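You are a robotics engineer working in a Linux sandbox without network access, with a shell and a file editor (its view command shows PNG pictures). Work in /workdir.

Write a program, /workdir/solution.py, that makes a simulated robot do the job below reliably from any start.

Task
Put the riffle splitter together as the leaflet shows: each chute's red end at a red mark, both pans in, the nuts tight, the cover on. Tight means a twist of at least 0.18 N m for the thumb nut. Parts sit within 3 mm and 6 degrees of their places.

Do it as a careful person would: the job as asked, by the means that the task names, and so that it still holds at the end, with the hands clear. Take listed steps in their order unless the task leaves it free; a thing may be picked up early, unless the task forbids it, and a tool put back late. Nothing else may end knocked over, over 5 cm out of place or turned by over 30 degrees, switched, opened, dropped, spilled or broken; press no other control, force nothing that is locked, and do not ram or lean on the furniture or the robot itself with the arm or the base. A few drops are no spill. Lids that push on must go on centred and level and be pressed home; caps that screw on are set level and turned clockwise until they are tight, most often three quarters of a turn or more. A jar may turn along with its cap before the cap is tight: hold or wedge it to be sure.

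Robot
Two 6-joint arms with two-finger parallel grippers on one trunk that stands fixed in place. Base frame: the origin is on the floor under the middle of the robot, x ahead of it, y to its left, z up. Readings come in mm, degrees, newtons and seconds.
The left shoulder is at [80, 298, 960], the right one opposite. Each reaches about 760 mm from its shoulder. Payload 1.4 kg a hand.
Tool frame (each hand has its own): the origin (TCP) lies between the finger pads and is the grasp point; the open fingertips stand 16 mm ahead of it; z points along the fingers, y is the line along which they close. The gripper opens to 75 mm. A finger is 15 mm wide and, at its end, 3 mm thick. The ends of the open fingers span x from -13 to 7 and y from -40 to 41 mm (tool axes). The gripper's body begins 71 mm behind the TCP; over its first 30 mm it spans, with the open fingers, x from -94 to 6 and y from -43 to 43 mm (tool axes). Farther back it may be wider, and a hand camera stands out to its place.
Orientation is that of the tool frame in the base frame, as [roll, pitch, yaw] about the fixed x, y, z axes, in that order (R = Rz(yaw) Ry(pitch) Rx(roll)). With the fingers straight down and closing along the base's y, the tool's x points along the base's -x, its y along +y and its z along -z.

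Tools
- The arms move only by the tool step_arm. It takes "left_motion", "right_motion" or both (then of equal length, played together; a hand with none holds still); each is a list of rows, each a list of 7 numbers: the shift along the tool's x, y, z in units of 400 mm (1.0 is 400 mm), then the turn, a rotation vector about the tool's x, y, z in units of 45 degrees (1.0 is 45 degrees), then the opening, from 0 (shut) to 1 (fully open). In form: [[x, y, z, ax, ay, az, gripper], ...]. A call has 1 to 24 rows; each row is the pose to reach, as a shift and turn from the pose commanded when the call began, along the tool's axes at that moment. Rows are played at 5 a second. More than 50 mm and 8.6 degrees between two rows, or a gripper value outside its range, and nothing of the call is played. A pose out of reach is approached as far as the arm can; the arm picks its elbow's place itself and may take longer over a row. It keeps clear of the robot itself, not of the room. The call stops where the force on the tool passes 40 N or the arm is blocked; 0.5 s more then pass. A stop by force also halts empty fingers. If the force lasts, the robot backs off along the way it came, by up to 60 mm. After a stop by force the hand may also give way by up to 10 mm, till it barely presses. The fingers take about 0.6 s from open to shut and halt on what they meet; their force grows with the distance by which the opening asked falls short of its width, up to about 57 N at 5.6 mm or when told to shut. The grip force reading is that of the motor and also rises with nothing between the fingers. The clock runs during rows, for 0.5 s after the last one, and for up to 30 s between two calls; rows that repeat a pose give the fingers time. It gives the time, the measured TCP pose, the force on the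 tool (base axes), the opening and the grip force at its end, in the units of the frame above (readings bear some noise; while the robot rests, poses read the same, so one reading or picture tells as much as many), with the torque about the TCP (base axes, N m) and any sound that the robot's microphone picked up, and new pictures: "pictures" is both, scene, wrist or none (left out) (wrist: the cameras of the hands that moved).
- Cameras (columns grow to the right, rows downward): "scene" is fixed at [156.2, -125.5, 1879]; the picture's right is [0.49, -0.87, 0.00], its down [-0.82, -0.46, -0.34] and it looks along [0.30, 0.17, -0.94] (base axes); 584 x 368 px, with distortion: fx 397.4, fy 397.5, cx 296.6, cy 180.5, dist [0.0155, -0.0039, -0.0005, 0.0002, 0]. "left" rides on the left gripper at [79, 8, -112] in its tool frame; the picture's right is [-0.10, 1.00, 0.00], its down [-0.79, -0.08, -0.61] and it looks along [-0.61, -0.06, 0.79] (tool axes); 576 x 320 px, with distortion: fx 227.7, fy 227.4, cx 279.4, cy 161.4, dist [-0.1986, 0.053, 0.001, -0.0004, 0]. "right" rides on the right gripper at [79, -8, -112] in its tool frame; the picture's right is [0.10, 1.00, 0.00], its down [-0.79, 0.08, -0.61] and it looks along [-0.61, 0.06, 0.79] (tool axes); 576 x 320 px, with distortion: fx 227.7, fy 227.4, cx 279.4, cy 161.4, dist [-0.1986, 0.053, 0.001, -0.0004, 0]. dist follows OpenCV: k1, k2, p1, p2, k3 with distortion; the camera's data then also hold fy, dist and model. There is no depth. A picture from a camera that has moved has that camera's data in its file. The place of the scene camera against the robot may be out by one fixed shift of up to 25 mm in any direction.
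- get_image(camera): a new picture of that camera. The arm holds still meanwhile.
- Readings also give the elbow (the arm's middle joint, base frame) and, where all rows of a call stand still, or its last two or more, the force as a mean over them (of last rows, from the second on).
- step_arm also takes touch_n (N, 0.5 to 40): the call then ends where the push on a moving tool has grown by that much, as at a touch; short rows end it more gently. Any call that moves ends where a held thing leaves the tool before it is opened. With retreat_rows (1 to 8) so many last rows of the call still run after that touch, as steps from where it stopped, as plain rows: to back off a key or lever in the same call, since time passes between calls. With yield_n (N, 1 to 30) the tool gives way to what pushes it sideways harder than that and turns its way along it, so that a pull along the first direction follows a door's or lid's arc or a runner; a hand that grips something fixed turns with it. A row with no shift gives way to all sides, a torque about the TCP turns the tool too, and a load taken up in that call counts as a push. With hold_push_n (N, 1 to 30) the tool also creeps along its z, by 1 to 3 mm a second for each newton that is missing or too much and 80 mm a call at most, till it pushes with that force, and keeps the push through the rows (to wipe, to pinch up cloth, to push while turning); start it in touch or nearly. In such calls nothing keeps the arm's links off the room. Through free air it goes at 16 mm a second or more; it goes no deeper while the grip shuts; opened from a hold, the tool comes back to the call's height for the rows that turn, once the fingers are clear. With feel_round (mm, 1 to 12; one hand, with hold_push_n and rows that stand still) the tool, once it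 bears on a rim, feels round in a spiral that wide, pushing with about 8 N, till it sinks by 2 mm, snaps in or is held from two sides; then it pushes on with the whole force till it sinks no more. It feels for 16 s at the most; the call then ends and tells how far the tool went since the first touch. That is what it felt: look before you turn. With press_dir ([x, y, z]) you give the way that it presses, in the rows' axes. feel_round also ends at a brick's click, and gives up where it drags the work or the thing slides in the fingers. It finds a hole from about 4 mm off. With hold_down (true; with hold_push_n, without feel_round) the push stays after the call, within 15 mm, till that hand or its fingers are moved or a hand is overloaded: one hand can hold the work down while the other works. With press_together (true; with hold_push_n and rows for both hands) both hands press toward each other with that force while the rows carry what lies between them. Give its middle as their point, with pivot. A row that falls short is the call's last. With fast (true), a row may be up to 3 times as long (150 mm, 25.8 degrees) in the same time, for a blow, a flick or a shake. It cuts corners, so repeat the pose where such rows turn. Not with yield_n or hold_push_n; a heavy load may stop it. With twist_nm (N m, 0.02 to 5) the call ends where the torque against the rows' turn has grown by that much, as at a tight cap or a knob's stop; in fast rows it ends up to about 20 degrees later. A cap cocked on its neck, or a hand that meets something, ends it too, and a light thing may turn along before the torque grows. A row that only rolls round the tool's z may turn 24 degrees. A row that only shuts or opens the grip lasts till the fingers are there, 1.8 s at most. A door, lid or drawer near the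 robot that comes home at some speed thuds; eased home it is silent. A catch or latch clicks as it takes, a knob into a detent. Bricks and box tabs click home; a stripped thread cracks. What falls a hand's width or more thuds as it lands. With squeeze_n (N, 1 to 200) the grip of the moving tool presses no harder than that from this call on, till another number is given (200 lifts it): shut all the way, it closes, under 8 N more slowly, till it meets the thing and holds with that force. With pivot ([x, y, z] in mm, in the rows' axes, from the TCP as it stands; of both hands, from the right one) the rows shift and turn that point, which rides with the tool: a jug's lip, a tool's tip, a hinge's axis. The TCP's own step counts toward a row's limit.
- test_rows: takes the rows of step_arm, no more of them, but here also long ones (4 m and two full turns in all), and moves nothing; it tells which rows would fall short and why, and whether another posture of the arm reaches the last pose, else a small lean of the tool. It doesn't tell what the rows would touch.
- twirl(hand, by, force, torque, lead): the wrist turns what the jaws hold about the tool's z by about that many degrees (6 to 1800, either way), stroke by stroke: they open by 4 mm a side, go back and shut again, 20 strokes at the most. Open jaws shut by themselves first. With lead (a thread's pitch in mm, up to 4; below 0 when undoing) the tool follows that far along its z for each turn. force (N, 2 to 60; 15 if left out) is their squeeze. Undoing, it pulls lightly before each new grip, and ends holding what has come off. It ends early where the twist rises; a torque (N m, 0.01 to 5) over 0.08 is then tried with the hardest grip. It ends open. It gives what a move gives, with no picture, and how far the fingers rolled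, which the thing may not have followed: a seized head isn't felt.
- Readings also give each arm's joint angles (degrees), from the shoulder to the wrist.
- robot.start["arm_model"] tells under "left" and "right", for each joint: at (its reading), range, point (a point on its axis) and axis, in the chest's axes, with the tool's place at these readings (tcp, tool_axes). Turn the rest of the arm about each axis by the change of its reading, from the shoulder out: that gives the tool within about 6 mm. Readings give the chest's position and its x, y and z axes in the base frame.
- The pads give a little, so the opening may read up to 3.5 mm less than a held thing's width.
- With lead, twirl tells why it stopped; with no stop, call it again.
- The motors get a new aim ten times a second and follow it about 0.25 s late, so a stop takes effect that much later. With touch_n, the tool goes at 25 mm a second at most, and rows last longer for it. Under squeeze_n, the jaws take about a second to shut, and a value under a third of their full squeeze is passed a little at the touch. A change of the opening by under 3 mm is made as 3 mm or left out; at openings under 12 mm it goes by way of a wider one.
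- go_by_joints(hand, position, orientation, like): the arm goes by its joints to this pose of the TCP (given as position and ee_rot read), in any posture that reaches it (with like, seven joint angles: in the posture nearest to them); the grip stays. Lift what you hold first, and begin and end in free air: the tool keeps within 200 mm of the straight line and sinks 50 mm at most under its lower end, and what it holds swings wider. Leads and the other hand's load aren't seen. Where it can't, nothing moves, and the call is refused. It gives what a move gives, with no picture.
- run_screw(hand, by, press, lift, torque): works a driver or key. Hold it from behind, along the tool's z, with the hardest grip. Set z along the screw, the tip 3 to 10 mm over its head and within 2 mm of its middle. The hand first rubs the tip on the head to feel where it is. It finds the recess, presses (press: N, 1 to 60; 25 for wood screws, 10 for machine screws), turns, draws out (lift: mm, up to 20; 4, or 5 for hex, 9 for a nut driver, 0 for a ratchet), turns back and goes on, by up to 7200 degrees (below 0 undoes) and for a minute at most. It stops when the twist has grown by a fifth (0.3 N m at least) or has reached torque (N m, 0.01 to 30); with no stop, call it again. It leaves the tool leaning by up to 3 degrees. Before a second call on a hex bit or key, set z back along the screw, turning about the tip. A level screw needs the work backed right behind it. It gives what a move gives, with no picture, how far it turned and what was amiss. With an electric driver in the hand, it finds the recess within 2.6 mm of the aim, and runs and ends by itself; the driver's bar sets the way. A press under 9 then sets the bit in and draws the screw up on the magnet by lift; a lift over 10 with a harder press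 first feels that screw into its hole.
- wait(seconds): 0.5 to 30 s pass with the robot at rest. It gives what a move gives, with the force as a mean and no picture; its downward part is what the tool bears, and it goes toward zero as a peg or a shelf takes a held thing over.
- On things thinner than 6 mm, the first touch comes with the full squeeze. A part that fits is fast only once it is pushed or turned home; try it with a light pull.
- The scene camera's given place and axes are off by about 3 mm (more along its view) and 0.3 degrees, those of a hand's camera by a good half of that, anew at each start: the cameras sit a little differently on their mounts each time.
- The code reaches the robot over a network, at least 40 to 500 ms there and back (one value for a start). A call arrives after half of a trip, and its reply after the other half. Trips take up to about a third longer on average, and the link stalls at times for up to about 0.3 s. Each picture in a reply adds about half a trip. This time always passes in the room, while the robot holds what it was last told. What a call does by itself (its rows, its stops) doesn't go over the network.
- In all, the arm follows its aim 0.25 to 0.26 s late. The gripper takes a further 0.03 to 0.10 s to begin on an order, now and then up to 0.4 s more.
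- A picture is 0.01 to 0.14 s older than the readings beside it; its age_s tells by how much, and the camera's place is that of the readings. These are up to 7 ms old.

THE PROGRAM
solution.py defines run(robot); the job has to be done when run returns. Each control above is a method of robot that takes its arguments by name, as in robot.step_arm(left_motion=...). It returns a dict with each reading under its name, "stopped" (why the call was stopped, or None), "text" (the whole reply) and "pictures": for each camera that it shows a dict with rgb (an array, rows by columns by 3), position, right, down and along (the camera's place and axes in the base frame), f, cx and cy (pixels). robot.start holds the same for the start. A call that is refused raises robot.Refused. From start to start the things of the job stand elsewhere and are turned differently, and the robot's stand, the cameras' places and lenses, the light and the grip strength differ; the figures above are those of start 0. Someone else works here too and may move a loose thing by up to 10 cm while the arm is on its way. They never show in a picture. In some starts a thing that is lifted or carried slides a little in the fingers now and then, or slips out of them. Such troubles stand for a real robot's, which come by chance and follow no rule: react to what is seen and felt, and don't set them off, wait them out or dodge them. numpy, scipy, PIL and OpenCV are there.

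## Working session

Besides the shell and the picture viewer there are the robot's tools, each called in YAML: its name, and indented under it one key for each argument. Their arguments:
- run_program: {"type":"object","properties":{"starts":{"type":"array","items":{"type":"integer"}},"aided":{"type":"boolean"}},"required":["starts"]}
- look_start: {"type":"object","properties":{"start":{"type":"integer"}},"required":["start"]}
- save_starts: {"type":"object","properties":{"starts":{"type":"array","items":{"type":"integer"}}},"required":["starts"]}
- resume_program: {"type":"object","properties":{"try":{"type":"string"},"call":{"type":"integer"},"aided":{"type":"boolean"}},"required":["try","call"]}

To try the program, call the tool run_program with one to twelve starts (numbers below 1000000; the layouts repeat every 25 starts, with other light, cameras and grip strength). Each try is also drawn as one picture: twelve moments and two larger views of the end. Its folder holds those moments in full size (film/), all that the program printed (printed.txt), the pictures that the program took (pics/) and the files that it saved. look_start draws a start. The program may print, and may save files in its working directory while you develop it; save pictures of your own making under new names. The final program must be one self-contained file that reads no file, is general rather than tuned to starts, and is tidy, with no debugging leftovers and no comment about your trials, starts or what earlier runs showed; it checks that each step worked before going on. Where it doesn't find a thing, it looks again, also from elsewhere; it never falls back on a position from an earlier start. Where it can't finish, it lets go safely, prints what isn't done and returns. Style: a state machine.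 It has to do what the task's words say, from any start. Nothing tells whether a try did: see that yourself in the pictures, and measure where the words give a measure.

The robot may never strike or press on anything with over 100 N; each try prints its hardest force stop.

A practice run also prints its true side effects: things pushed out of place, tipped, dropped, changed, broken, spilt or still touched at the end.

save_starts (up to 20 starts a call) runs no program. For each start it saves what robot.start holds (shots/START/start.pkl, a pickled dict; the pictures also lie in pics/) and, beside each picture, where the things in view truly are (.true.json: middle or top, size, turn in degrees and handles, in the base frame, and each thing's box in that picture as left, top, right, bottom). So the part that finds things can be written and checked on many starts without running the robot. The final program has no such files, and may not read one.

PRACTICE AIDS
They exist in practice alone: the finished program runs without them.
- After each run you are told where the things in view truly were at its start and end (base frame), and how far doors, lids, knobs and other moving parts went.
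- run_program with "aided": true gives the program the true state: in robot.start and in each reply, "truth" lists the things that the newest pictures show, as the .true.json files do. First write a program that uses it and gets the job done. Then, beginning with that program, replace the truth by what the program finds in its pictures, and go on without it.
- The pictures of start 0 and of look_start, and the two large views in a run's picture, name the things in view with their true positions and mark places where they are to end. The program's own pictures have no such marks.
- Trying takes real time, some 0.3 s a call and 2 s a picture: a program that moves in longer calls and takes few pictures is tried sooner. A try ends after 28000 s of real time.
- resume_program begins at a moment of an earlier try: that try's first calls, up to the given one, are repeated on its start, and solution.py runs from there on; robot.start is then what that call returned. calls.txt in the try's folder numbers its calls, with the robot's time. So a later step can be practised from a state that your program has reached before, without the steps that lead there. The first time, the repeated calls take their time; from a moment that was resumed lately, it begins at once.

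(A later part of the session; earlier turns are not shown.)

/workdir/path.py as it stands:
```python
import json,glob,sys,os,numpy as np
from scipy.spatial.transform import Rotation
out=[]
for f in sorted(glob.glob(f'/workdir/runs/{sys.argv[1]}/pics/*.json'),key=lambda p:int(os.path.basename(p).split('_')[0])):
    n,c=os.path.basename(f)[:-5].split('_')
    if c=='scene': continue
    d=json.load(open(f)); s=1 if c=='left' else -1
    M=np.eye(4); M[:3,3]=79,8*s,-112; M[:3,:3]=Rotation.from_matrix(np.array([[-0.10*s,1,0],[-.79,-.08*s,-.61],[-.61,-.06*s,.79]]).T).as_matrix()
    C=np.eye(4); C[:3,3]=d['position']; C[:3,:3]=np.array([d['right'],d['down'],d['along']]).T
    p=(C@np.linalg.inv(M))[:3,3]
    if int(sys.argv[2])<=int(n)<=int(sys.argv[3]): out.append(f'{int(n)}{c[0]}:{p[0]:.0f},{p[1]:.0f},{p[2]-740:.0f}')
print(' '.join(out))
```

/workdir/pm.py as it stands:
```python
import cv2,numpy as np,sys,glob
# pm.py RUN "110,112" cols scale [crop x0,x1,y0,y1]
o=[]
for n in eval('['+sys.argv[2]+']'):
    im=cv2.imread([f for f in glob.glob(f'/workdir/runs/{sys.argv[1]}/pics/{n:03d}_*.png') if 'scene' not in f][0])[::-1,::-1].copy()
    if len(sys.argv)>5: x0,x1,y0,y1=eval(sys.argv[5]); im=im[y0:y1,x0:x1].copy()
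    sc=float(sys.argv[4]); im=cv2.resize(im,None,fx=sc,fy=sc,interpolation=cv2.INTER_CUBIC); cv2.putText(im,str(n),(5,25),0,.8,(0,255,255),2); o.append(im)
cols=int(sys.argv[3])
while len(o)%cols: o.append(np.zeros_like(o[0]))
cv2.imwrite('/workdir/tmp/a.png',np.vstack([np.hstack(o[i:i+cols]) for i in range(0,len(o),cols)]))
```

View /workdir/tmp/c914.png

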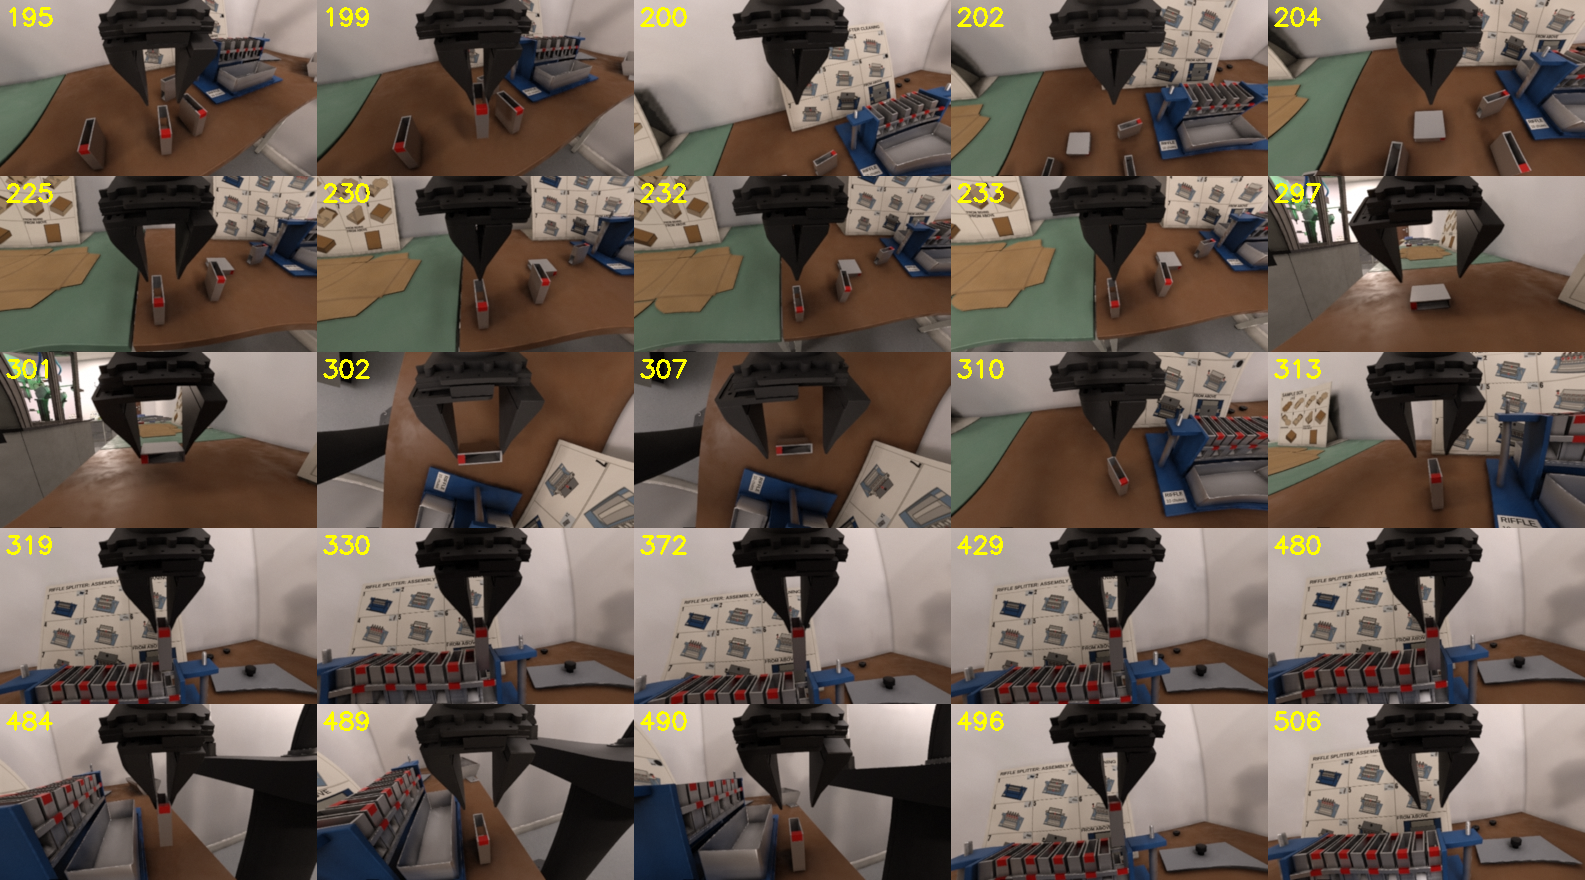

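View /workdir/tmp/c909.png

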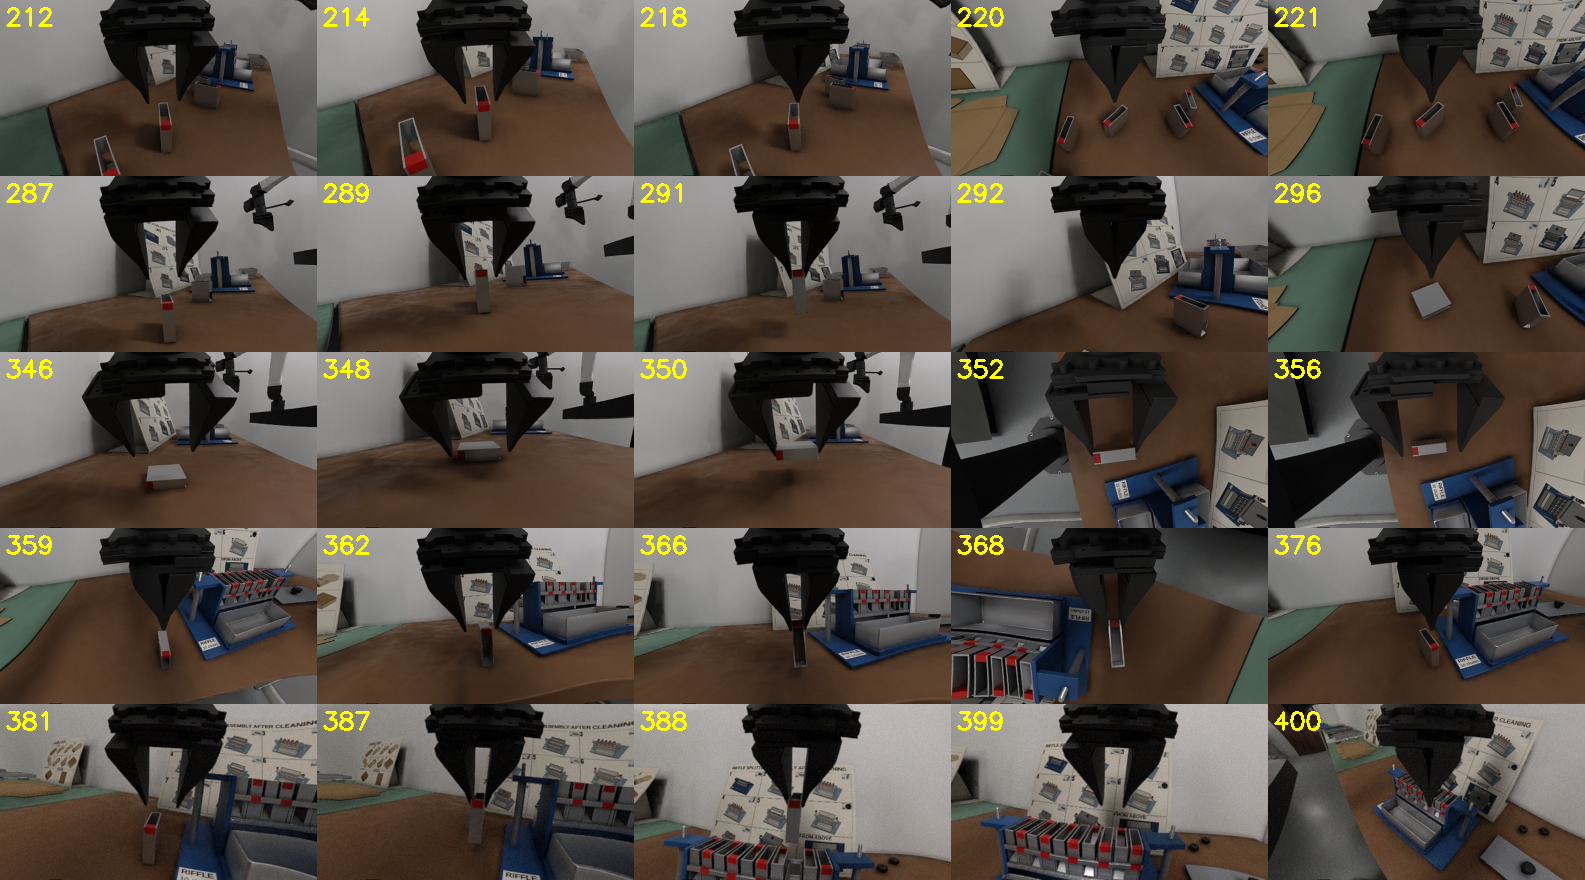

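```bash
cd /workdir && for s in 904 907 908 910 912; do echo "== $s"; python path.py 032_start$s 0 999; done
```

```text
== 904
0l:308,250,237 0r:293,-413,236 2l:367,84,244 3l:412,77,231 5l:465,106,201 6l:428,-24,181 10r:429,-120,231 11r:478,-135,209 13r:432,-1,187 14r:443,-254,169 16r:637,-342,133 17r:494,-404,167 20l:431,220,167 22l:640,308,137 24l:474,367,163 25l:583,368,65 28l:592,366,37 31l:594,366,73 32l:476,81,97 34l:488,83,84 35l:489,80,67 37l:491,76,46 40l:491,77,81 43r:499,-97,86 47r:502,-94,55 49r:500,-94,93 53r:571,-502,83 60r:567,-492,82 61r:566,-487,74 64r:569,-494,42 66r:570,-495,79 67r:631,-170,107 70r:623,-174,92 71r:627,-170,80 73r:626,-175,93 74r:626,-173,77 75r:620,-173,67 78r:620,-173,101 79r:620,-207,66 84r:621,-155,35 86r:624,-124,39 87r:629,-114,41 88r:618,-112,32 89r:623,-111,35 90r:622,-110,36 93r:623,-127,79 94r:606,-148,164 97l:540,413,84 99l:535,412,51 101l:535,412,87 102l:482,395,86 108l:481,391,85 109l:722,396,53 114l:731,403,39 120l:723,406,61 122l:472,84,87 123l:493,83,85 124l:492,78,66 126l:493,77,47 128l:493,78,82 129l:397,306,91 132l:392,301,51 134l:391,300,86 136l:548,62,180 148l:559,70,169 150l:517,345,83 152l:523,346,53 155l:523,345,87 156l:548,34,178 166l:558,34,170 167l:411,151,85 171l:414,145,53 173l:414,145,90 174l:541,-6,175 184l:554,-1,171 185l:517,285,85 187l:521,283,53 192l:520,284,86 193l:544,-39,179 201l:552,-38,168 203l:511,190,86 205l:515,181,57 208l:513,181,88 209l:429,123,89 215l:430,122,90 219r:431,115,92 222r:428,129,62 224r:428,129,98 226r:545,-65,197 234r:553,-72,178 237l:439,323,86 239l:443,319,52 241l:445,319,88 242l:548,45,184 253l:562,51,169 254l:422,234,84 256l:430,230,51 259l:427,231,87 260l:544,9,177 268l:557,17,171 269l:473,395,86 271l:475,396,53 273l:475,395,88 274l:546,-17,182 284l:555,-20,165 286l:427,462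,92 288l:422,460,56 291l:422,456,88 293l:543,-61,184 300l:545,-52,154 309l:550,-56,169 310l:524,249,85 312l:524,250,49 315l:524,249,86 316l:541,-90,178 327l:546,-90,169 328l:466,111,207 330r:472,-452,77 333r:474,-450,42 335r:474,-453,78 336r:550,-102,198 337l:539,147,229 338r:557,-106,188 342r:556,-106,169 343l:540,147,229 345l:540,146,229 348l:540,146,229 351r:552,-101,198 353l:541,146,229 355r:665,-206,61 358r:666,-207,30 361r:663,-207,62 362r:453,-199,63 366r:462,-196,63 370l:466,-187,52 374l:466,-189,17 378l:468,-191,58 379l:565,120,177 380l:567,118,161 383l:567,119,142 385l:567,119,181 386l:563,116,169 402l:563,119,144 412l:563,119,143 421l:562,118,143 430l:564,119,144 439l:563,117,142 448l:562,118,142 457l:562,117,142 465l:562,117,142 473l:562,118,141 481l:564,118,140 489l:563,118,140 496l:562,117,139 501l:562,118,139 503l:562,118,139 510l:563,120,175 512r:726,-289,59 515r:729,-286,37 518r:731,-286,73 519r:550,-140,182 520r:552,-139,169 527r:555,-138,151 529r:554,-138,190 530r:557,-139,170 543r:558,-141,150 550r:556,-141,150 557r:558,-141,148 564r:557,-140,148 570r:557,-141,147 576r:557,-140,147 584r:557,-140,144 590r:556,-140,145 597r:557,-141,143 603r:556,-140,143 609r:553,-141,180 610r:589,-321,74 612r:588,-321,39 614r:590,-322,76 615r:549,-6,234 616r:557,-8,221 622r:555,-10,199 624r:554,-10,234 625r:482,-130,210
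== 907
0l:247,483,257 0r:276,-440,235 2l:368,85,243 4l:370,4,231 5l:414,36,202 7l:366,-99,179 11r:375,-174,224 12r:414,-206,204 14r:374,-71,185 15r:379,-322,165 17r:590,-414,142 19r:450,-478,167 22l:376,151,164 23l:607,239,149 25l:445,304,164 26l:591,343,67 29l:592,345,37 32l:591,347,71 33l:582,69,101 37l:574,74,84 39l:576,67,71 41l:571,73,61 43l:570,74,95 47r:571,-75,90 51r:571,-112,60 53r:574,-145,62 54r:575,-155,62 55r:574,-156,60 57r:573,-161,58 58r:571,-161,57 60r:573,-149,95 63l:672,338,67 66l:676,336,40 69l:672,335,73 72l:419,-1,97 73l:431,-0,87 76l:430,-3,68 77l:432,-4,48 80l:432,-1,80 81l:483,304,88 84l:487,307,53 86l:485,306,87 87l:491,-7,183 99l:498,-7,168 100l:548,408,91 104l:548,400,52 106l:547,399,85 107l:486,-49,181 120l:499,-43,170 123l:423,161,87 125l:421,157,54 127l:420,157,88 130l:480,-84,180 140l:494,-78,171 141l:461,262,88 143l:466,260,57 145l:467,261,93 147l:484,-116,186 156l:493,-114,172 157l:465,218,94 159l:462,219,55 161l:463,219,91 162l:472,-152,182 168l:472,-154,162 178l:479,-151,165 180l:370,324,90 183l:372,325,56 185l:372,325,90 186l:488,-26,188 197l:497,-25,170 198l:373,244,89 200l:378,244,56 204l:375,243,90 205l:486,-60,185 215l:484,-65,161 222l:495,-61,174 223l:466,94,90 225l:468,92,58 229l:467,93,91 230l:485,-99,187 240l:497,-97,170 241l:477,148,93 243l:478,146,56 245l:478,146,92 246l:484,-135,187 255l:494,-133,175 256l:558,115,90 259l:558,113,54 261l:559,113,89 264l:380,104,91 269l:377,101,89 273r:377,99,88 275r:376,109,59 278r:375,107,93 279r:497,-159,191 288r:504,-164,169 289r:414,-210,207 290r:408,-509,77 293r:405,-510,42 295r:402,-511,74 296r:505,-177,196 297l:473,73,231 298r:511,-179,184 301r:506,-180,163 302l:474,72,232 304l:474,71,233 309l:474,71,233 312r:504,-176,193 313l:475,70,233 315r:623,-333,52 317r:628,-338,27 319r:631,-338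,66 320r:493,47,182 321r:499,51,172 326r:494,50,149 328r:495,50,187 331l:495,43,173 342l:497,42,148 351l:496,41,148 359l:496,42,147 367l:497,42,146 375l:497,41,145 384l:497,41,146 391l:496,41,145 400l:497,42,145 411l:499,46,180 413r:686,-332,58 416r:690,-330,28 419r:686,-331,59 420r:448,-285,55 424r:463,-284,62 425r:465,-282,59 427r:465,-286,21 429r:464,-286,55 432r:508,-213,178 433r:513,-210,161 437r:508,-211,143 439r:507,-211,179 440r:510,-217,173 449r:510,-214,149 456r:509,-214,148 465r:509,-213,147 473r:510,-213,147 481r:510,-214,145 485r:509,-214,145 487r:509,-214,145 495r:509,-214,144 506r:509,-214,143 508r:509,-213,144 516r:508,-214,143 519r:509,-214,143 527r:505,-215,178 528r:543,-411,73 530r:546,-410,39 532r:545,-410,73 533r:499,-79,229 535r:505,-79,214 541r:504,-83,198 542r:505,-86,215 549r:504,-83,196 551r:499,-77,210 561r:503,-83,194 563r:502,-84,230 564r:412,-208,205
== 908
0l:328,218,261 0r:293,-410,235 2l:369,82,243 3l:373,50,231 5l:416,94,207 6l:375,-38,188 10r:369,-112,227 11r:415,-144,202 13r:379,-9,182 14r:375,-255,168 16r:585,-350,137 17r:444,-408,167 20l:387,216,166 22l:600,302,146 24l:461,371,166 25l:577,412,74 28l:578,412,42 31l:580,413,79 32l:589,134,107 36l:578,134,87 37l:579,131,74 39l:576,134,66 41l:575,135,103 43l:586,171,82 50l:586,126,47 52l:588,91,53 53l:584,83,47 55l:585,81,49 56l:581,80,44 57l:586,78,51 60l:586,92,89 61l:666,426,81 64l:664,428,41 68l:669,429,83 71l:425,64,98 72l:436,62,87 74l:434,60,69 76l:437,58,49 78l:436,60,83 81l:338,260,93 84l:334,258,55 86l:336,258,91 89l:492,50,187 98l:503,55,173 100l:358,352,90 102l:367,356,59 106l:365,354,92 107l:498,17,186 118l:500,19,162 128l:505,18,174 129l:483,283,92 131l:488,283,61 136l:486,283,94 137l:495,-17,189 149l:502,-18,173 150l:458,362,94 153l:460,363,60 155l:461,363,95 156l:495,-55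,192 167l:503,-54,176 169l:466,419,91 171l:470,421,61 174l:467,420,94 177l:490,-91,188 185l:492,-88,163 194l:495,-91,179 195l:398,186,93 198l:403,184,58 201l:401,185,91 202l:497,35,188 209l:503,38,166 216l:501,37,167 225l:501,38,166 234l:506,36,177 235l:386,226,88 237l:394,225,58 240l:392,226,92 241l:499,0,189 251l:507,-1,175 252l:483,238,93 254l:488,237,63 258l:485,237,95 259l:493,-37,190 270l:502,-36,175 271l:398,299,91 273l:399,299,55 275l:399,299,90 277l:377,107,92 281l:373,105,91 286r:378,104,85 288r:376,115,57 291r:374,111,91 292r:498,-63,192 301r:506,-67,165 303l:537,172,90 306l:533,174,48 311l:538,173,90 313l:378,108,89 318l:374,106,87 322r:379,103,86 326r:377,114,59 330r:375,110,90 331r:496,-96,184 341r:506,-103,168 342r:414,-145,206 344r:379,-512,75 346r:377,-514,40 348r:374,-516,75 349r:503,-118,191 350l:479,134,233 351r:506,-117,183 357r:508,-117,163 358l:480,133,233 363l:480,132,234 366r:506,-114,190 367l:481,132,234 369r:590,-200,54 371r:594,-203,21 373r:596,-202,59 374r:400,-206,56 380r:404,-203,58 383l:403,-206,65 386l:397,-213,30 388l:396,-211,64 389l:502,104,181 390l:506,103,167 395l:506,107,150 397l:506,106,186 398l:505,100,176 411l:505,105,151 423l:504,104,150 433l:506,104,149 444l:506,103,149 455l:505,103,148 464l:505,104,147 474l:506,103,147 477l:505,103,146 485l:508,107,182 487r:694,-336,57 490r:696,-333,24 493r:691,-332,54 494r:502,-151,178 495r:505,-150,160 499r:505,-150,142 501r:506,-150,179 502r:509,-153,168 511r:509,-153,147 517r:509,-153,146 523r:509,-153,146 530r:509,-154,144 536r:508,-153,145 543r:509,-153,144 549r:509,-153,143 557r:508,-153,143 559r:508,-153,142 561r:508,-153,141 568r:504,-153,175 569r:516,-332,66 571r:525,-336,38 576r:520,-334,68 577r:504,-21,222 578r:508,-18,211 586r:506,-23,189 588r:505,-23,225 589r:413,-147,205
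== 910
0l:246,482,234 0r:276,-440,235 2l:367,84,246 4l:346,-6,229 5l:394,40,204 7l:354,-95,186 11r:352,-171,225 12r:399,-199,201 14r:360,-68,180 15r:359,-312,166 17r:592,-408,148 19r:424,-465,164 22l:363,156,167 23l:596,249,152 25l:437,313,165 26l:583,337,70 30l:588,337,38 33l:588,337,73 34l:553,83,95 38l:545,87,87 39l:550,78,75 41l:548,87,91 45l:547,81,69 46l:543,85,62 49l:542,86,94 50l:532,119,82 54l:543,71,49 56l:543,39,49 57l:543,29,50 58l:544,26,50 60l:546,25,51 62l:542,40,89 63l:700,328,66 66l:705,333,39 68l:709,334,81 71l:400,2,95 73l:404,3,80 74l:408,-2,66 75l:410,-5,46 78l:411,-2,82 79l:423,287,89 82l:420,292,51 84l:419,292,86 85l:470,-0,178 99l:472,1,171 100l:482,231,93 103l:482,229,56 105l:482,229,92 106l:467,-40,183 116l:477,-37,174 117l:383,127,90 119l:381,123,54 122l:380,122,89 123l:372,96,89 127l:375,93,90 131r:378,91,86 133r:380,101,58 137r:376,98,90 139r:474,-68,183 148r:485,-69,170 151l:479,279,88 154l:480,274,53 156l:479,275,88 157l:374,96,88 163l:372,96,90 167r:376,96,86 169r:382,105,62 171r:374,95,88 173r:378,98,55 175r:381,97,90 176r:480,-140,184 186r:490,-142,167 189l:371,220,91 191l:371,219,53 193l:371,220,88 195l:376,98,91 200l:372,94,90 203r:376,96,88 206r:378,101,56 210r:373,98,91 212r:479,-102,184 219r:487,-106,168 222l:572,366,88 224l:575,368,56 227l:569,365,89 228l:468,-21,182 239l:477,-16,171 240l:356,363,89 242l:363,366,58 246l:362,365,92 247l:470,-56,185 256l:478,-54,171 257l:379,181,91 260l:388,177,59 263l:387,178,93 264l:471,-92,185 271l:472,-96,162 280l:483,-92,176 281l:497,188,97 283l:501,184,61 286l:499,184,91 289l:467,-128,171 293l:474,-130,181 301l:480,-131,174 302l:587,126,92 305l:591,113,62 309l:590,116,97 310l:402,99,95 315l:404,99,93 319r:400,93,86 322r:401,101,58 324r:401,100,93 325r:485,-157,188 336r:492,-160,169 338r:398,-202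,204 339r:399,-487,75 341r:398,-488,41 343r:394,-490,74 344r:494,-172,193 345l:447,79,232 346r:502,-173,183 352r:499,-172,163 353l:448,77,233 357l:449,76,234 360r:498,-170,191 361l:449,76,234 363r:638,-342,49 365r:643,-343,21 367r:646,-343,59 369r:473,48,179 370r:477,52,163 377r:474,51,146 379r:474,48,177 382l:471,47,173 398l:474,47,150 412l:474,47,149 425l:474,47,148 439l:475,46,148 454l:473,46,146 467l:474,47,146 472l:474,46,144 476l:474,45,145 483l:477,50,181 485r:541,-405,69 488r:545,-402,38 491r:540,-402,68 492r:484,-422,70 497r:486,-425,70 498r:720,-329,55 501r:728,-338,31 504r:719,-337,53 507r:724,-336,22 511r:723,-338,53 512r:535,-290,55 516r:538,-288,55 517r:540,-290,58 520r:542,-285,22 522r:539,-285,55 523r:502,-199,181 524r:503,-202,162 531r:502,-202,144 533r:503,-202,182 534r:500,-209,174 542r:503,-206,147 551r:504,-207,146 558r:504,-206,147 565r:503,-207,146 572r:503,-208,144 578r:503,-207,143 585r:502,-207,143 591r:503,-207,142 597r:503,-206,141 599r:503,-206,141 607r:500,-208,176 608r:488,-426,74 611r:490,-422,36 613r:487,-421,70 614r:481,-78,223 616r:492,-76,214 623r:489,-80,189 625r:490,-80,224 626r:396,-203,203
== 912
0l:236,491,235 0r:263,-66,238 2l:366,85,243 4l:363,37,230 5l:409,73,204 7l:368,-62,184 10r:367,-142,226 11r:409,-168,205 13r:372,-31,185 14r:374,-282,166 16r:608,-374,154 18r:445,-437,165 21l:372,186,165 22l:603,280,151 24l:437,343,163 25l:575,344,69 28l:575,341,37 31l:575,344,71 32l:551,114,99 36l:545,120,85 37l:547,116,70 39l:542,120,61 41l:542,122,94 43l:550,158,72 48l:558,106,41 49l:560,75,40 51l:563,65,41 52l:563,64,41 53l:562,64,41 55l:563,64,40 57l:561,76,80 58l:682,326,65 61l:685,333,39 63l:688,335,81 66l:407,32,97 68l:418,30,85 69l:417,26,68 70l:420,27,48 73l:420,27,82 76l:500,310,91 78l:495,302,50 81l:494,301,84 82l:474,24,179 94l:484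,31,169 95l:391,135,89 98l:394,130,56 100l:394,130,91 101l:479,-8,185 110l:482,-7,161 119l:487,-5,174 120l:336,188,90 122l:338,185,56 126l:335,183,90 128l:475,-49,179 137l:482,-43,160 145l:487,-41,175 146l:366,281,93 149l:364,282,56 151l:366,282,91 152l:483,-80,185 160l:495,-79,171 161l:452,368,90 164l:446,369,54 166l:448,370,91 167l:489,-111,180 179l:487,-116,160 186l:493,-113,172 188l:388,349,92 190l:390,349,55 192l:390,349,90 193l:479,12,187 207l:486,13,173 208l:394,211,88 210l:399,210,56 213l:396,209,90 214l:480,-28,183 220l:481,-26,160 225l:489,-23,171 226l:487,184,91 229l:489,182,57 231l:490,181,93 232l:485,-61,184 235l:488,-63,187 242l:486,-63,165 247l:487,-60,162 254l:493,-59,174 255l:482,144,88 257l:483,142,54 259l:484,142,88 260l:408,169,90 266l:407,166,89 269r:405,165,89 271r:403,177,67 276r:399,171,93 277r:490,-82,190 285r:501,-86,173 287l:493,217,91 290l:492,217,53 292l:492,217,87 294l:379,134,89 299l:377,133,89 304r:375,133,89 307r:375,143,62 310r:371,140,91 311r:500,-118,189 323r:509,-123,171 324r:407,-169,207 325r:392,-530,74 327r:393,-534,41 329r:392,-538,76 330r:513,-137,197 331l:450,110,231 332r:517,-135,184 338r:512,-137,165 339l:452,108,233 343l:453,107,233 346r:512,-134,192 347l:453,107,233 349r:640,-421,60 351r:638,-427,26 354r:640,-427,60 356r:475,84,185 357r:476,89,169 364r:473,90,152 366r:474,90,187 369l:476,76,174 384l:477,79,147 398l:478,79,147 414l:477,79,146 428l:477,79,146 442l:477,79,144 456l:477,79,143 461l:476,79,142 465l:477,79,143 472l:479,82,179 475r:554,-245,60 478r:548,-238,20 480r:548,-239,53 482r:510,-169,182 483r:513,-175,162 486r:514,-173,146 488r:515,-173,182 489r:516,-176,170 500r:518,-176,149 509r:517,-175,149 518r:518,-176,148 527r:518,-176,147 534r:518,-176,146 542r:518,-177,145 548r:517,-178,144 554r:518,-177,143 561r:517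,-178,142 563r:516,-177,142 570r:514,-176,178 571r:536,-500,70 573r:541,-506,40 576r:540,-504,72 577r:496,-42,228 578r:498,-39,215 586r:498,-41,197 587r:497,-43,214 593r:497,-42,192 595r:498,-43,230 596r:407,-170,207
```

```bash
cd /workdir && for s in 915 917 919 920 923; do echo "== $s"; python path.py 032_start$s 0 999; done
```

```text
== 915
0l:332,216,237 0r:280,-435,274 2l:367,85,244 3l:345,17,231 5l:394,47,202 6l:352,-86,182 11r:361,-177,230 12r:397,-204,205 14r:357,-74,184 15r:359,-318,170 17r:594,-405,152 19r:430,-472,168 22l:355,159,166 23l:587,246,149 25l:422,309,165 26l:554,303,66 29l:555,300,34 32l:555,302,70 33l:540,78,96 37l:532,85,83 38l:534,81,69 40l:529,85,60 42l:530,86,95 44l:532,118,72 49l:536,65,39 50l:539,35,38 52l:539,25,38 53l:538,24,38 54l:537,24,36 55l:539,23,37 58l:540,37,79 59l:551,62,127 61l:640,386,64 64l:646,393,36 67l:644,392,67 70l:401,9,93 71l:414,8,82 74l:412,3,64 75l:415,2,43 78l:415,4,77 81l:469,315,89 83l:466,309,51 85l:465,308,85 87l:467,-5,179 98l:477,3,166 99l:411,128,84 101l:416,124,52 104l:417,124,88 105l:469,-38,181 116l:480,-33,169 118l:355,352,88 121l:354,351,51 124l:354,351,87 126l:468,-68,175 136l:473,-71,156 145l:478,-69,168 146l:563,351,90 149l:558,349,48 151l:558,349,84 153l:471,-106,174 163l:480,-106,169 164l:446,220,81 167l:450,222,50 169l:452,222,87 170l:462,-145,172 181l:470,-143,163 182l:387,275,87 185l:391,275,51 187l:393,275,88 188l:468,-18,183 198l:478,-15,172 199l:381,217,84 201l:388,214,52 205l:386,214,87 206l:470,-54,181 213l:479,-52,173 214l:365,173,88 217l:364,172,50 219l:365,172,87 220l:470,-90,182 232l:481,-88,167 233l:468,190,87 235l:469,191,50 237l:470,191,87 238l:471,-127,180 248l:482,-123,170 249l:486,125,88 253l:488,116,54 256l:487,116,88 257l:379,142,92 262l:378,145,91 267r:377,132,89 269r:375,142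,63 272r:371,136,93 273r:479,-155,187 285r:485,-161,168 286r:395,-206,207 287r:416,-486,77 289r:415,-491,44 291r:411,-491,78 292r:493,-175,196 293l:446,80,229 294r:495,-174,184 302r:493,-174,165 303l:447,78,229 307l:447,78,229 310r:493,-172,192 311l:447,78,229 314r:644,-316,50 316r:648,-321,20 318r:649,-322,58 320r:469,49,182 321r:473,53,169 326r:470,53,149 329r:471,53,188 332l:472,49,172 345l:474,50,146 356l:473,50,145 365l:473,50,144 375l:473,50,143 385l:473,50,142 395l:473,49,141 398l:474,49,141 401l:474,50,140 412l:473,48,140 422l:472,49,140 433l:474,53,174 435r:745,-368,64 438r:743,-363,28 442r:739,-360,58 443r:423,-285,56 448r:428,-285,59 450r:431,-286,57 454r:430,-289,20 456r:430,-289,54 457r:495,-209,177 458r:498,-205,164 466r:492,-205,150 467r:493,-206,159 472r:494,-208,143 474r:493,-208,182 476r:493,-216,168 487r:494,-210,146 494r:494,-210,145 500r:494,-210,145 507r:493,-210,144 512r:494,-210,144 514r:494,-210,143 521r:494,-210,142 528r:495,-210,141 532r:494,-210,140 534r:493,-210,141 543r:491,-210,174 544r:530,-366,69 546r:534,-369,37 548r:535,-369,72 549r:485,-79,226 551r:487,-74,216 558r:485,-80,191 560r:484,-80,227 561r:395,-206,205
== 917
0l:329,223,239 0r:287,-428,236 2l:370,84,243 3l:356,37,233 5l:406,80,207 6l:360,-59,192 10r:356,-127,227 11r:395,-163,205 13r:359,-27,184 14r:361,-277,165 16r:585,-374,153 18r:426,-435,166 21l:367,192,168 22l:598,285,157 24l:439,353,168 25l:573,323,77 28l:581,321,48 33l:578,325,78 35l:584,94,109 36l:578,101,92 38l:580,98,80 39l:576,104,69 42l:574,104,103 43l:569,145,76 47l:566,93,44 49l:562,61,45 50l:561,51,44 52l:563,50,49 53l:558,47,42 55l:568,62,90 57l:570,67,151 60l:630,357,82 62l:633,365,49 66l:633,367,82 69l:410,45,107 70l:421,44,93 72l:419,42,76 74l:421,39,56 76l:421,40,92 78l:380,182,96 80l:380,183,60 83l:384,182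,96 84l:484,12,195 91l:488,12,169 101l:495,10,182 102l:404,377,93 104l:408,377,60 107l:410,376,96 108l:479,-28,194 118l:491,-27,180 121l:520,368,91 123l:519,372,59 125l:520,372,92 128l:475,-57,193 139l:483,-63,178 140l:458,175,98 143l:463,171,65 147l:463,171,100 148l:465,-99,196 157l:477,-98,186 159l:394,312,102 161l:397,314,66 164l:398,313,102 165l:455,-133,195 173l:470,-134,185 174l:370,272,95 177l:370,271,59 179l:371,271,95 180l:484,26,194 191l:493,30,177 192l:473,313,100 195l:471,313,59 197l:472,312,94 198l:482,-9,192 205l:482,-6,170 213l:488,-7,182 214l:464,225,98 217l:470,226,62 220l:471,225,96 221l:476,-43,193 230l:485,-45,179 234r:365,151,87 237r:369,158,59 240r:370,159,94 241r:474,-68,187 247r:484,-67,173 249l:437,128,97 252l:439,123,64 254l:440,123,100 255l:462,-120,198 266l:472,-115,179 267l:399,75,212 269r:406,-506,78 271r:407,-509,43 275r:404,-508,74 276r:476,-133,195 278l:474,109,235 279r:483,-136,181 285r:480,-138,165 286l:475,107,236 288l:475,107,236 292l:476,107,236 296r:480,-133,191 297l:476,106,236 299r:526,-319,60 301r:525,-320,24 303r:528,-321,59 304r:501,80,185 305r:502,84,167 308r:499,82,150 311r:487,70,189 314l:496,79,179 325l:500,79,156 328l:498,80,156 335l:499,79,154 344l:499,80,154 353l:499,79,153 361l:498,79,155 370l:498,80,151 381l:498,79,151 388l:500,80,152 392l:500,69,147 394l:500,67,183 396l:496,80,170 400l:501,79,149 407l:502,82,183 409r:696,-325,62 413r:695,-324,23 415r:698,-324,62 416r:538,-253,62 420r:540,-251,62 421r:547,-247,60 423r:547,-254,23 425r:548,-255,59 426r:472,-171,187 427r:474,-170,162 432r:475,-172,146 434r:475,-172,181 436r:475,-175,172 452r:476,-174,148 465r:476,-174,147 479r:476,-174,146 491r:476,-174,146 504r:476,-174,144 516r:475,-174,143 521r:476,-174,144 525r:475,-174,142 531r:472,-174,178 532r:524,-464,71 534r:524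,-467,39 536r:525,-468,76 537r:484,-39,228 538r:489,-38,216 546r:490,-36,196 547r:488,-45,211 554r:487,-40,191 556r:486,-39,228 557r:392,-160,208
== 919
0l:329,221,238 0r:270,-33,239 2l:368,84,244 4l:338,115,232 5l:388,153,203 7l:347,18,182 10r:351,-64,231 11r:389,-94,202 13r:348,41,185 14r:353,-208,166 16r:586,-302,152 18r:426,-365,164 21l:348,262,165 22l:580,355,149 24l:418,416,164 25l:560,422,71 28l:564,420,38 32l:558,420,73 34l:546,184,98 38l:539,187,83 39l:541,185,69 41l:536,188,59 43l:536,188,93 45l:537,222,75 49l:540,174,40 51l:542,145,42 52l:541,135,42 54l:542,134,45 55l:541,132,43 56l:539,131,41 59l:541,146,81 62l:561,128,131 63l:680,433,61 66l:685,445,38 68l:687,448,76 71l:399,118,96 72l:408,117,83 73l:409,114,70 75l:411,112,49 77l:411,113,85 79l:393,397,89 81l:393,395,52 84l:393,394,86 85l:468,103,181 99l:478,108,169 101l:413,454,85 103l:413,455,52 106l:413,455,87 107l:414,455,89 109l:394,459,145 110l:404,454,115 112l:401,471,116 113l:399,435,117 114l:431,323,84 117l:436,318,53 119l:436,318,88 120l:470,69,183 133l:480,73,167 134l:456,379,85 137l:461,380,53 139l:462,380,88 140l:472,37,183 151l:477,36,168 153l:463,444,87 155l:464,446,54 157l:463,446,89 160l:471,3,183 172l:475,0,169 173l:413,459,87 175l:416,461,56 178l:414,459,89 180l:462,-32,176 190l:477,-37,174 191l:449,264,88 193l:450,264,53 195l:450,264,87 196l:472,89,186 207l:478,90,167 208l:405,214,88 211l:408,214,54 213l:408,214,88 214l:467,53,182 223l:476,55,167 224l:357,282,86 226l:362,282,52 228l:362,282,88 229l:471,20,182 241l:477,19,165 242l:362,317,86 245l:365,317,52 247l:366,317,86 248l:404,235,89 252l:404,233,88 254l:401,242,87 257l:406,242,55 260l:403,243,88 262l:464,-15,178 274l:474,-18,172 275l:605,171,84 277l:609,167,57 280l:609,168,89 281l:540,241,93 287l:542,240,91 288l:537,234,90 290l:538,233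,53 292l:539,232,88 293l:465,-54,179 303l:475,-53,170 304l:385,151,203 306r:428,-456,74 308r:430,-457,40 311r:427,-460,71 312r:480,-66,195 314l:446,187,228 315r:480,-67,182 321r:479,-68,161 322l:448,186,229 326l:448,185,229 329r:478,-64,188 330l:449,185,229 333r:644,-301,52 337r:655,-303,31 339r:685,-234,50 343r:687,-223,22 345r:688,-223,58 346r:422,-187,58 351r:428,-185,58 354l:426,-179,56 358l:426,-182,22 360l:426,-182,57 361l:470,162,176 362l:474,159,159 367l:474,159,142 369l:474,159,179 370l:474,153,171 384l:474,157,143 395l:474,157,145 407l:474,156,143 418l:474,157,143 428l:474,156,141 438l:475,157,140 449l:474,157,140 453l:474,157,140 460l:475,159,176 462r:647,-308,56 464r:651,-300,28 467r:648,-300,58 468r:475,-103,184 470r:479,-100,164 474r:479,-100,148 476r:480,-100,185 477r:484,-103,171 492r:484,-105,150 503r:484,-104,149 513r:483,-103,148 522r:483,-104,147 532r:483,-104,145 541r:483,-104,145 551r:483,-104,143 561r:479,-104,178 562r:554,-251,69 564r:560,-251,38 566r:561,-251,74 567r:478,28,227 569r:478,31,214 576r:477,27,192 578r:478,26,229 579r:389,-95,205
== 920
0l:242,489,282 0r:281,-435,236 2l:370,84,245 4l:348,37,230 5l:399,76,202 7l:354,-63,185 10r:360,-143,227 11r:392,-181,202 13r:355,-52,180 14r:352,-289,167 16r:583,-387,145 18r:423,-440,167 21l:364,185,166 22l:597,269,151 24l:433,336,166 25l:557,314,63 28l:560,314,35 31l:559,316,68 32l:567,95,103 34l:559,104,82 36l:562,100,68 37l:562,106,85 39l:562,104,67 41l:557,105,58 43l:556,107,92 45l:550,141,74 51l:549,88,39 52l:551,58,42 54l:551,48,41 55l:550,46,42 56l:550,46,42 59l:551,60,80 60l:559,80,130 62l:688,341,67 64l:691,345,35 67l:692,345,71 70l:406,35,91 71l:415,38,80 72l:418,29,66 74l:421,29,44 76l:421,30,79 78l:445,347,91 80l:445,344,52 83l:445,343,88 84l:476,3,184 93l:486,9,171 94l:398,243,81 96l:408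,240,52 99l:408,240,89 100l:474,-30,182 110l:483,-27,172 112l:398,199,85 114l:405,197,53 117l:403,198,87 119l:469,-66,181 126l:473,-64,156 136l:480,-64,171 137l:474,184,92 139l:470,180,51 142l:471,180,86 143l:465,-104,183 154l:479,-100,174 156l:478,129,88 159l:478,130,53 162l:475,131,83 164l:405,205,85 170l:401,201,84 173r:404,182,76 176r:406,191,53 180r:404,187,85 181r:473,-139,176 194r:482,-143,162 196l:441,298,87 199l:445,295,52 201l:445,295,87 202l:476,20,184 214l:485,26,169 215l:372,144,84 217l:379,138,55 220l:377,138,89 222l:472,-13,185 230l:477,-10,160 239l:482,-11,176 240l:364,373,87 242l:364,377,52 244l:366,377,88 246l:347,385,144 248l:355,369,116 249l:350,389,116 250l:350,351,116 251l:469,232,83 253l:475,229,53 256l:473,230,87 257l:470,-84,183 267l:480,-82,173 268l:365,305,86 270l:370,305,52 273l:370,304,88 274l:474,-44,183 284l:481,-45,167 285l:367,361,89 288l:364,362,51 290l:364,363,88 291l:470,-118,181 299l:473,-118,157 307l:476,-116,163 308l:396,73,207 310r:389,-523,73 313r:394,-523,41 316r:387,-523,73 317r:483,-155,188 319l:457,104,229 320r:487,-156,181 326r:485,-154,162 327l:458,103,230 331l:458,103,230 334r:485,-154,187 336l:459,103,230 338r:623,-367,49 341r:623,-359,17 344r:628,-358,57 345r:483,64,161 346r:496,69,162 353r:490,62,138 355r:491,61,176 358l:484,72,172 371l:486,74,146 383l:485,73,145 392l:486,74,145 403l:485,73,145 414l:486,73,145 425l:485,74,142 434l:484,73,141 437l:485,73,141 445l:486,76,177 447r:677,-336,42 449r:687,-331,21 454r:685,-330,56 455r:480,-190,173 456r:484,-186,152 464r:482,-192,137 466r:485,-193,173 467r:490,-189,172 475r:491,-189,148 484r:491,-188,147 491r:489,-189,147 498r:489,-190,145 505r:489,-188,145 513r:490,-188,144 520r:488,-189,144 527r:489,-189,142 530r:488,-189,142 536r:483,-189,173 537r:511,-328,63 538r:466,-346,65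 539r:426,-360,64 541r:428,-358,31 543r:427,-358,66 544r:483,-62,219 545r:488,-61,206 553r:491,-65,188 554r:490,-67,205 561r:487,-64,189 563r:484,-60,209 572r:486,-64,185 574r:486,-64,221 575r:390,-183,201
== 923
0l:348,233,238 0r:274,-443,234 2l:367,83,243 3l:361,20,231 5l:414,41,203 6l:365,-93,180 11r:378,-178,229 12r:420,-202,207 14r:376,-67,190 15r:385,-321,167 17r:595,-409,143 18r:460,-476,166 21l:375,155,168 23l:600,243,150 25l:438,305,168 26l:501,35,173 28l:615,325,137 30l:364,-7,162 32l:475,236,122 33l:466,259,116 35l:465,225,116 37l:552,95,85 40l:559,97,58 45l:554,99,87 47l:561,136,91 52l:562,132,90 53l:572,364,71 56l:574,364,35 58l:575,367,71 60l:574,76,100 63l:566,84,84 64l:568,79,69 65l:563,82,62 68l:560,84,95 71r:574,-56,97 75r:575,-103,63 76r:581,-132,66 77r:582,-144,67 79r:582,-145,65 80r:582,-145,65 81r:583,-147,67 83r:580,-138,102 88l:562,38,71 91l:557,33,34 92l:558,23,34 93l:558,22,34 95l:557,19,33 96l:558,18,34 98l:555,34,75 99l:571,60,124 101l:691,355,58 103l:702,360,41 106l:690,355,55 108l:696,359,33 113l:695,361,65 116l:415,7,95 117l:425,4,82 119l:430,-2,69 121l:431,-1,47 123l:430,0,82 127r:349,128,88 130r:344,132,59 134r:346,134,102 137r:487,-25,195 146r:493,-30,166 147r:419,110,99 149r:419,116,66 152r:418,114,100 153r:490,-65,193 162r:497,-67,171 165l:377,287,86 167l:379,284,51 169l:379,284,86 170l:482,-8,181 181l:493,-1,172 182l:461,296,87 184l:460,295,49 187l:461,294,85 188l:487,-113,180 196l:495,-108,168 197l:458,237,89 199l:457,239,49 201l:460,238,85 202l:479,-147,178 212l:481,-139,172 213l:402,206,91 215l:402,209,51 218l:404,208,87 219l:488,-19,178 226l:488,-21,161 234l:495,-19,166 235l:430,387,87 237l:428,385,51 239l:430,386,87 242l:483,-54,177 254l:495,-53,160 255l:479,349,95 258l:471,348,55 260l:470,347,88 262l:491,-93,183 271l:498,-91,167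 272l:552,134,81 274l:557,132,50 276l:562,130,90 277l:490,-128,175 280l:490,-129,175 288l:489,-130,157 295l:499,-126,173 298l:505,117,84 300l:508,116,53 303l:506,117,84 304l:406,102,91 308l:402,97,85 311r:393,104,93 315r:397,110,62 317r:396,108,99 318r:502,-155,193 326r:508,-158,172 327r:418,-207,208 328r:382,-487,76 331r:384,-494,44 334r:383,-493,76 335r:511,-174,194 336l:465,76,227 337r:524,-172,186 344r:514,-171,166 345l:466,75,228 350l:466,74,228 353r:516,-168,196 354l:467,74,228 356r:664,-374,62 359r:669,-380,35 363r:668,-378,68 365r:485,52,185 367r:487,59,173 372r:485,59,156 374r:489,60,194 377l:488,48,167 391l:490,48,144 403l:489,47,143 413l:490,48,142 424l:490,47,142 435l:490,48,142 446l:491,47,141 457l:489,47,140 460l:489,48,140 465l:489,47,140 472l:493,51,176 474r:723,-307,67 477r:720,-305,30 479r:721,-305,72 480r:510,-214,184 481r:510,-210,159 485r:513,-209,149 487r:516,-209,187 488r:517,-209,172 499r:519,-209,151 508r:519,-210,151 517r:519,-210,149 525r:519,-210,148 533r:519,-211,147 540r:518,-211,148 548r:518,-209,146 555r:518,-208,146 563r:518,-211,144 572r:515,-210,180 573r:534,-365,74 575r:537,-364,46 579r:534,-363,74 580r:498,-70,229 582r:506,-76,219 589r:503,-76,195 591r:502,-75,231 592r:417,-205,206
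```

```bash
cd /workdir && python pm.py 032_start919 "101,103,106,107,109,333,337,339,343,345" 5 0.55 && cp tmp/a.png tmp/d1.png && python pm.py 032_start920 "240,242,244,246,249,537,538,539,541,543" 5 0.55 && cp tmp/a.png tmp/d2.png && python pm.py 032_start910 "167,169,171,173,175,498,501,504,507,511" 5 0.55 && cp tmp/a.png tmp/d3.png && python pm.py 032_start923 "101,103,106,108,113" 5 0.55 && cp tmp/a.png tmp/d4.png && python -c "
import cv2,numpy as np
cv2.imwrite('tmp/d.png',np.vstack([cv2.imread(f'tmp/d{i}.png') for i in (1,2,3,4)]))"
```

```text
(no output)
```

View /workdir/tmp/d.png

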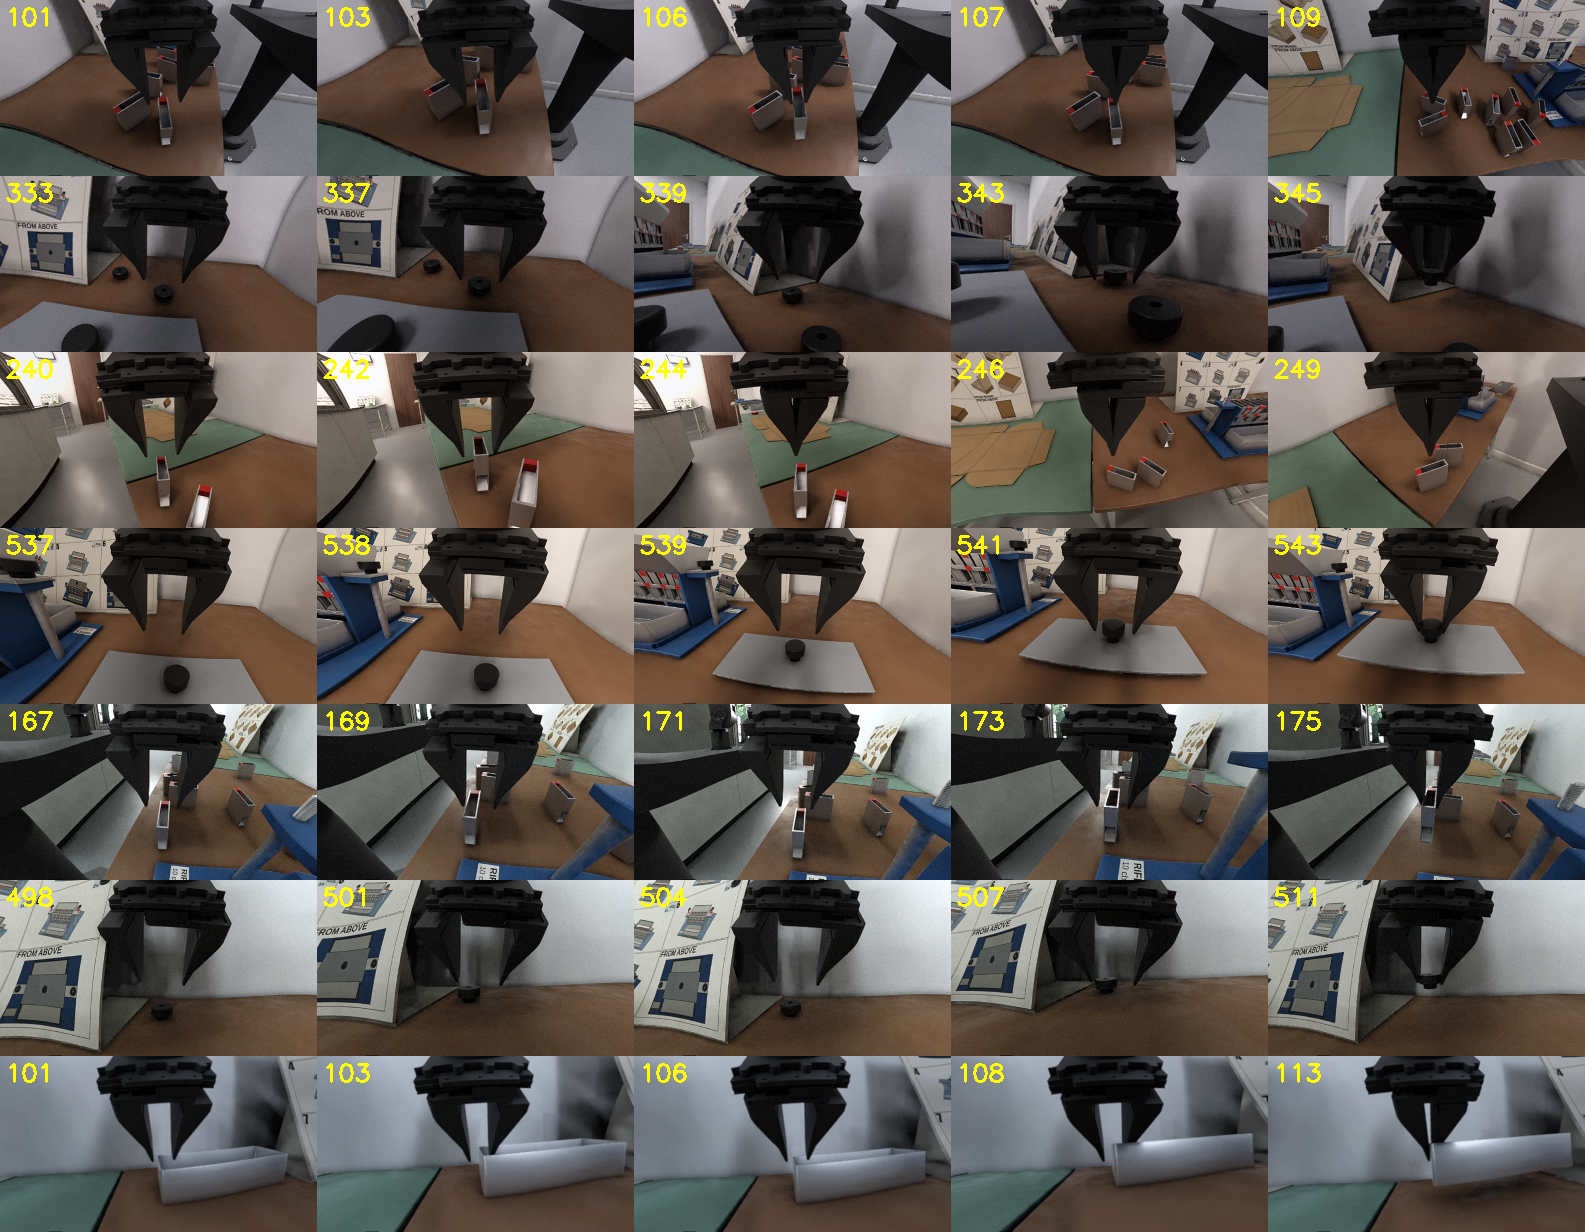

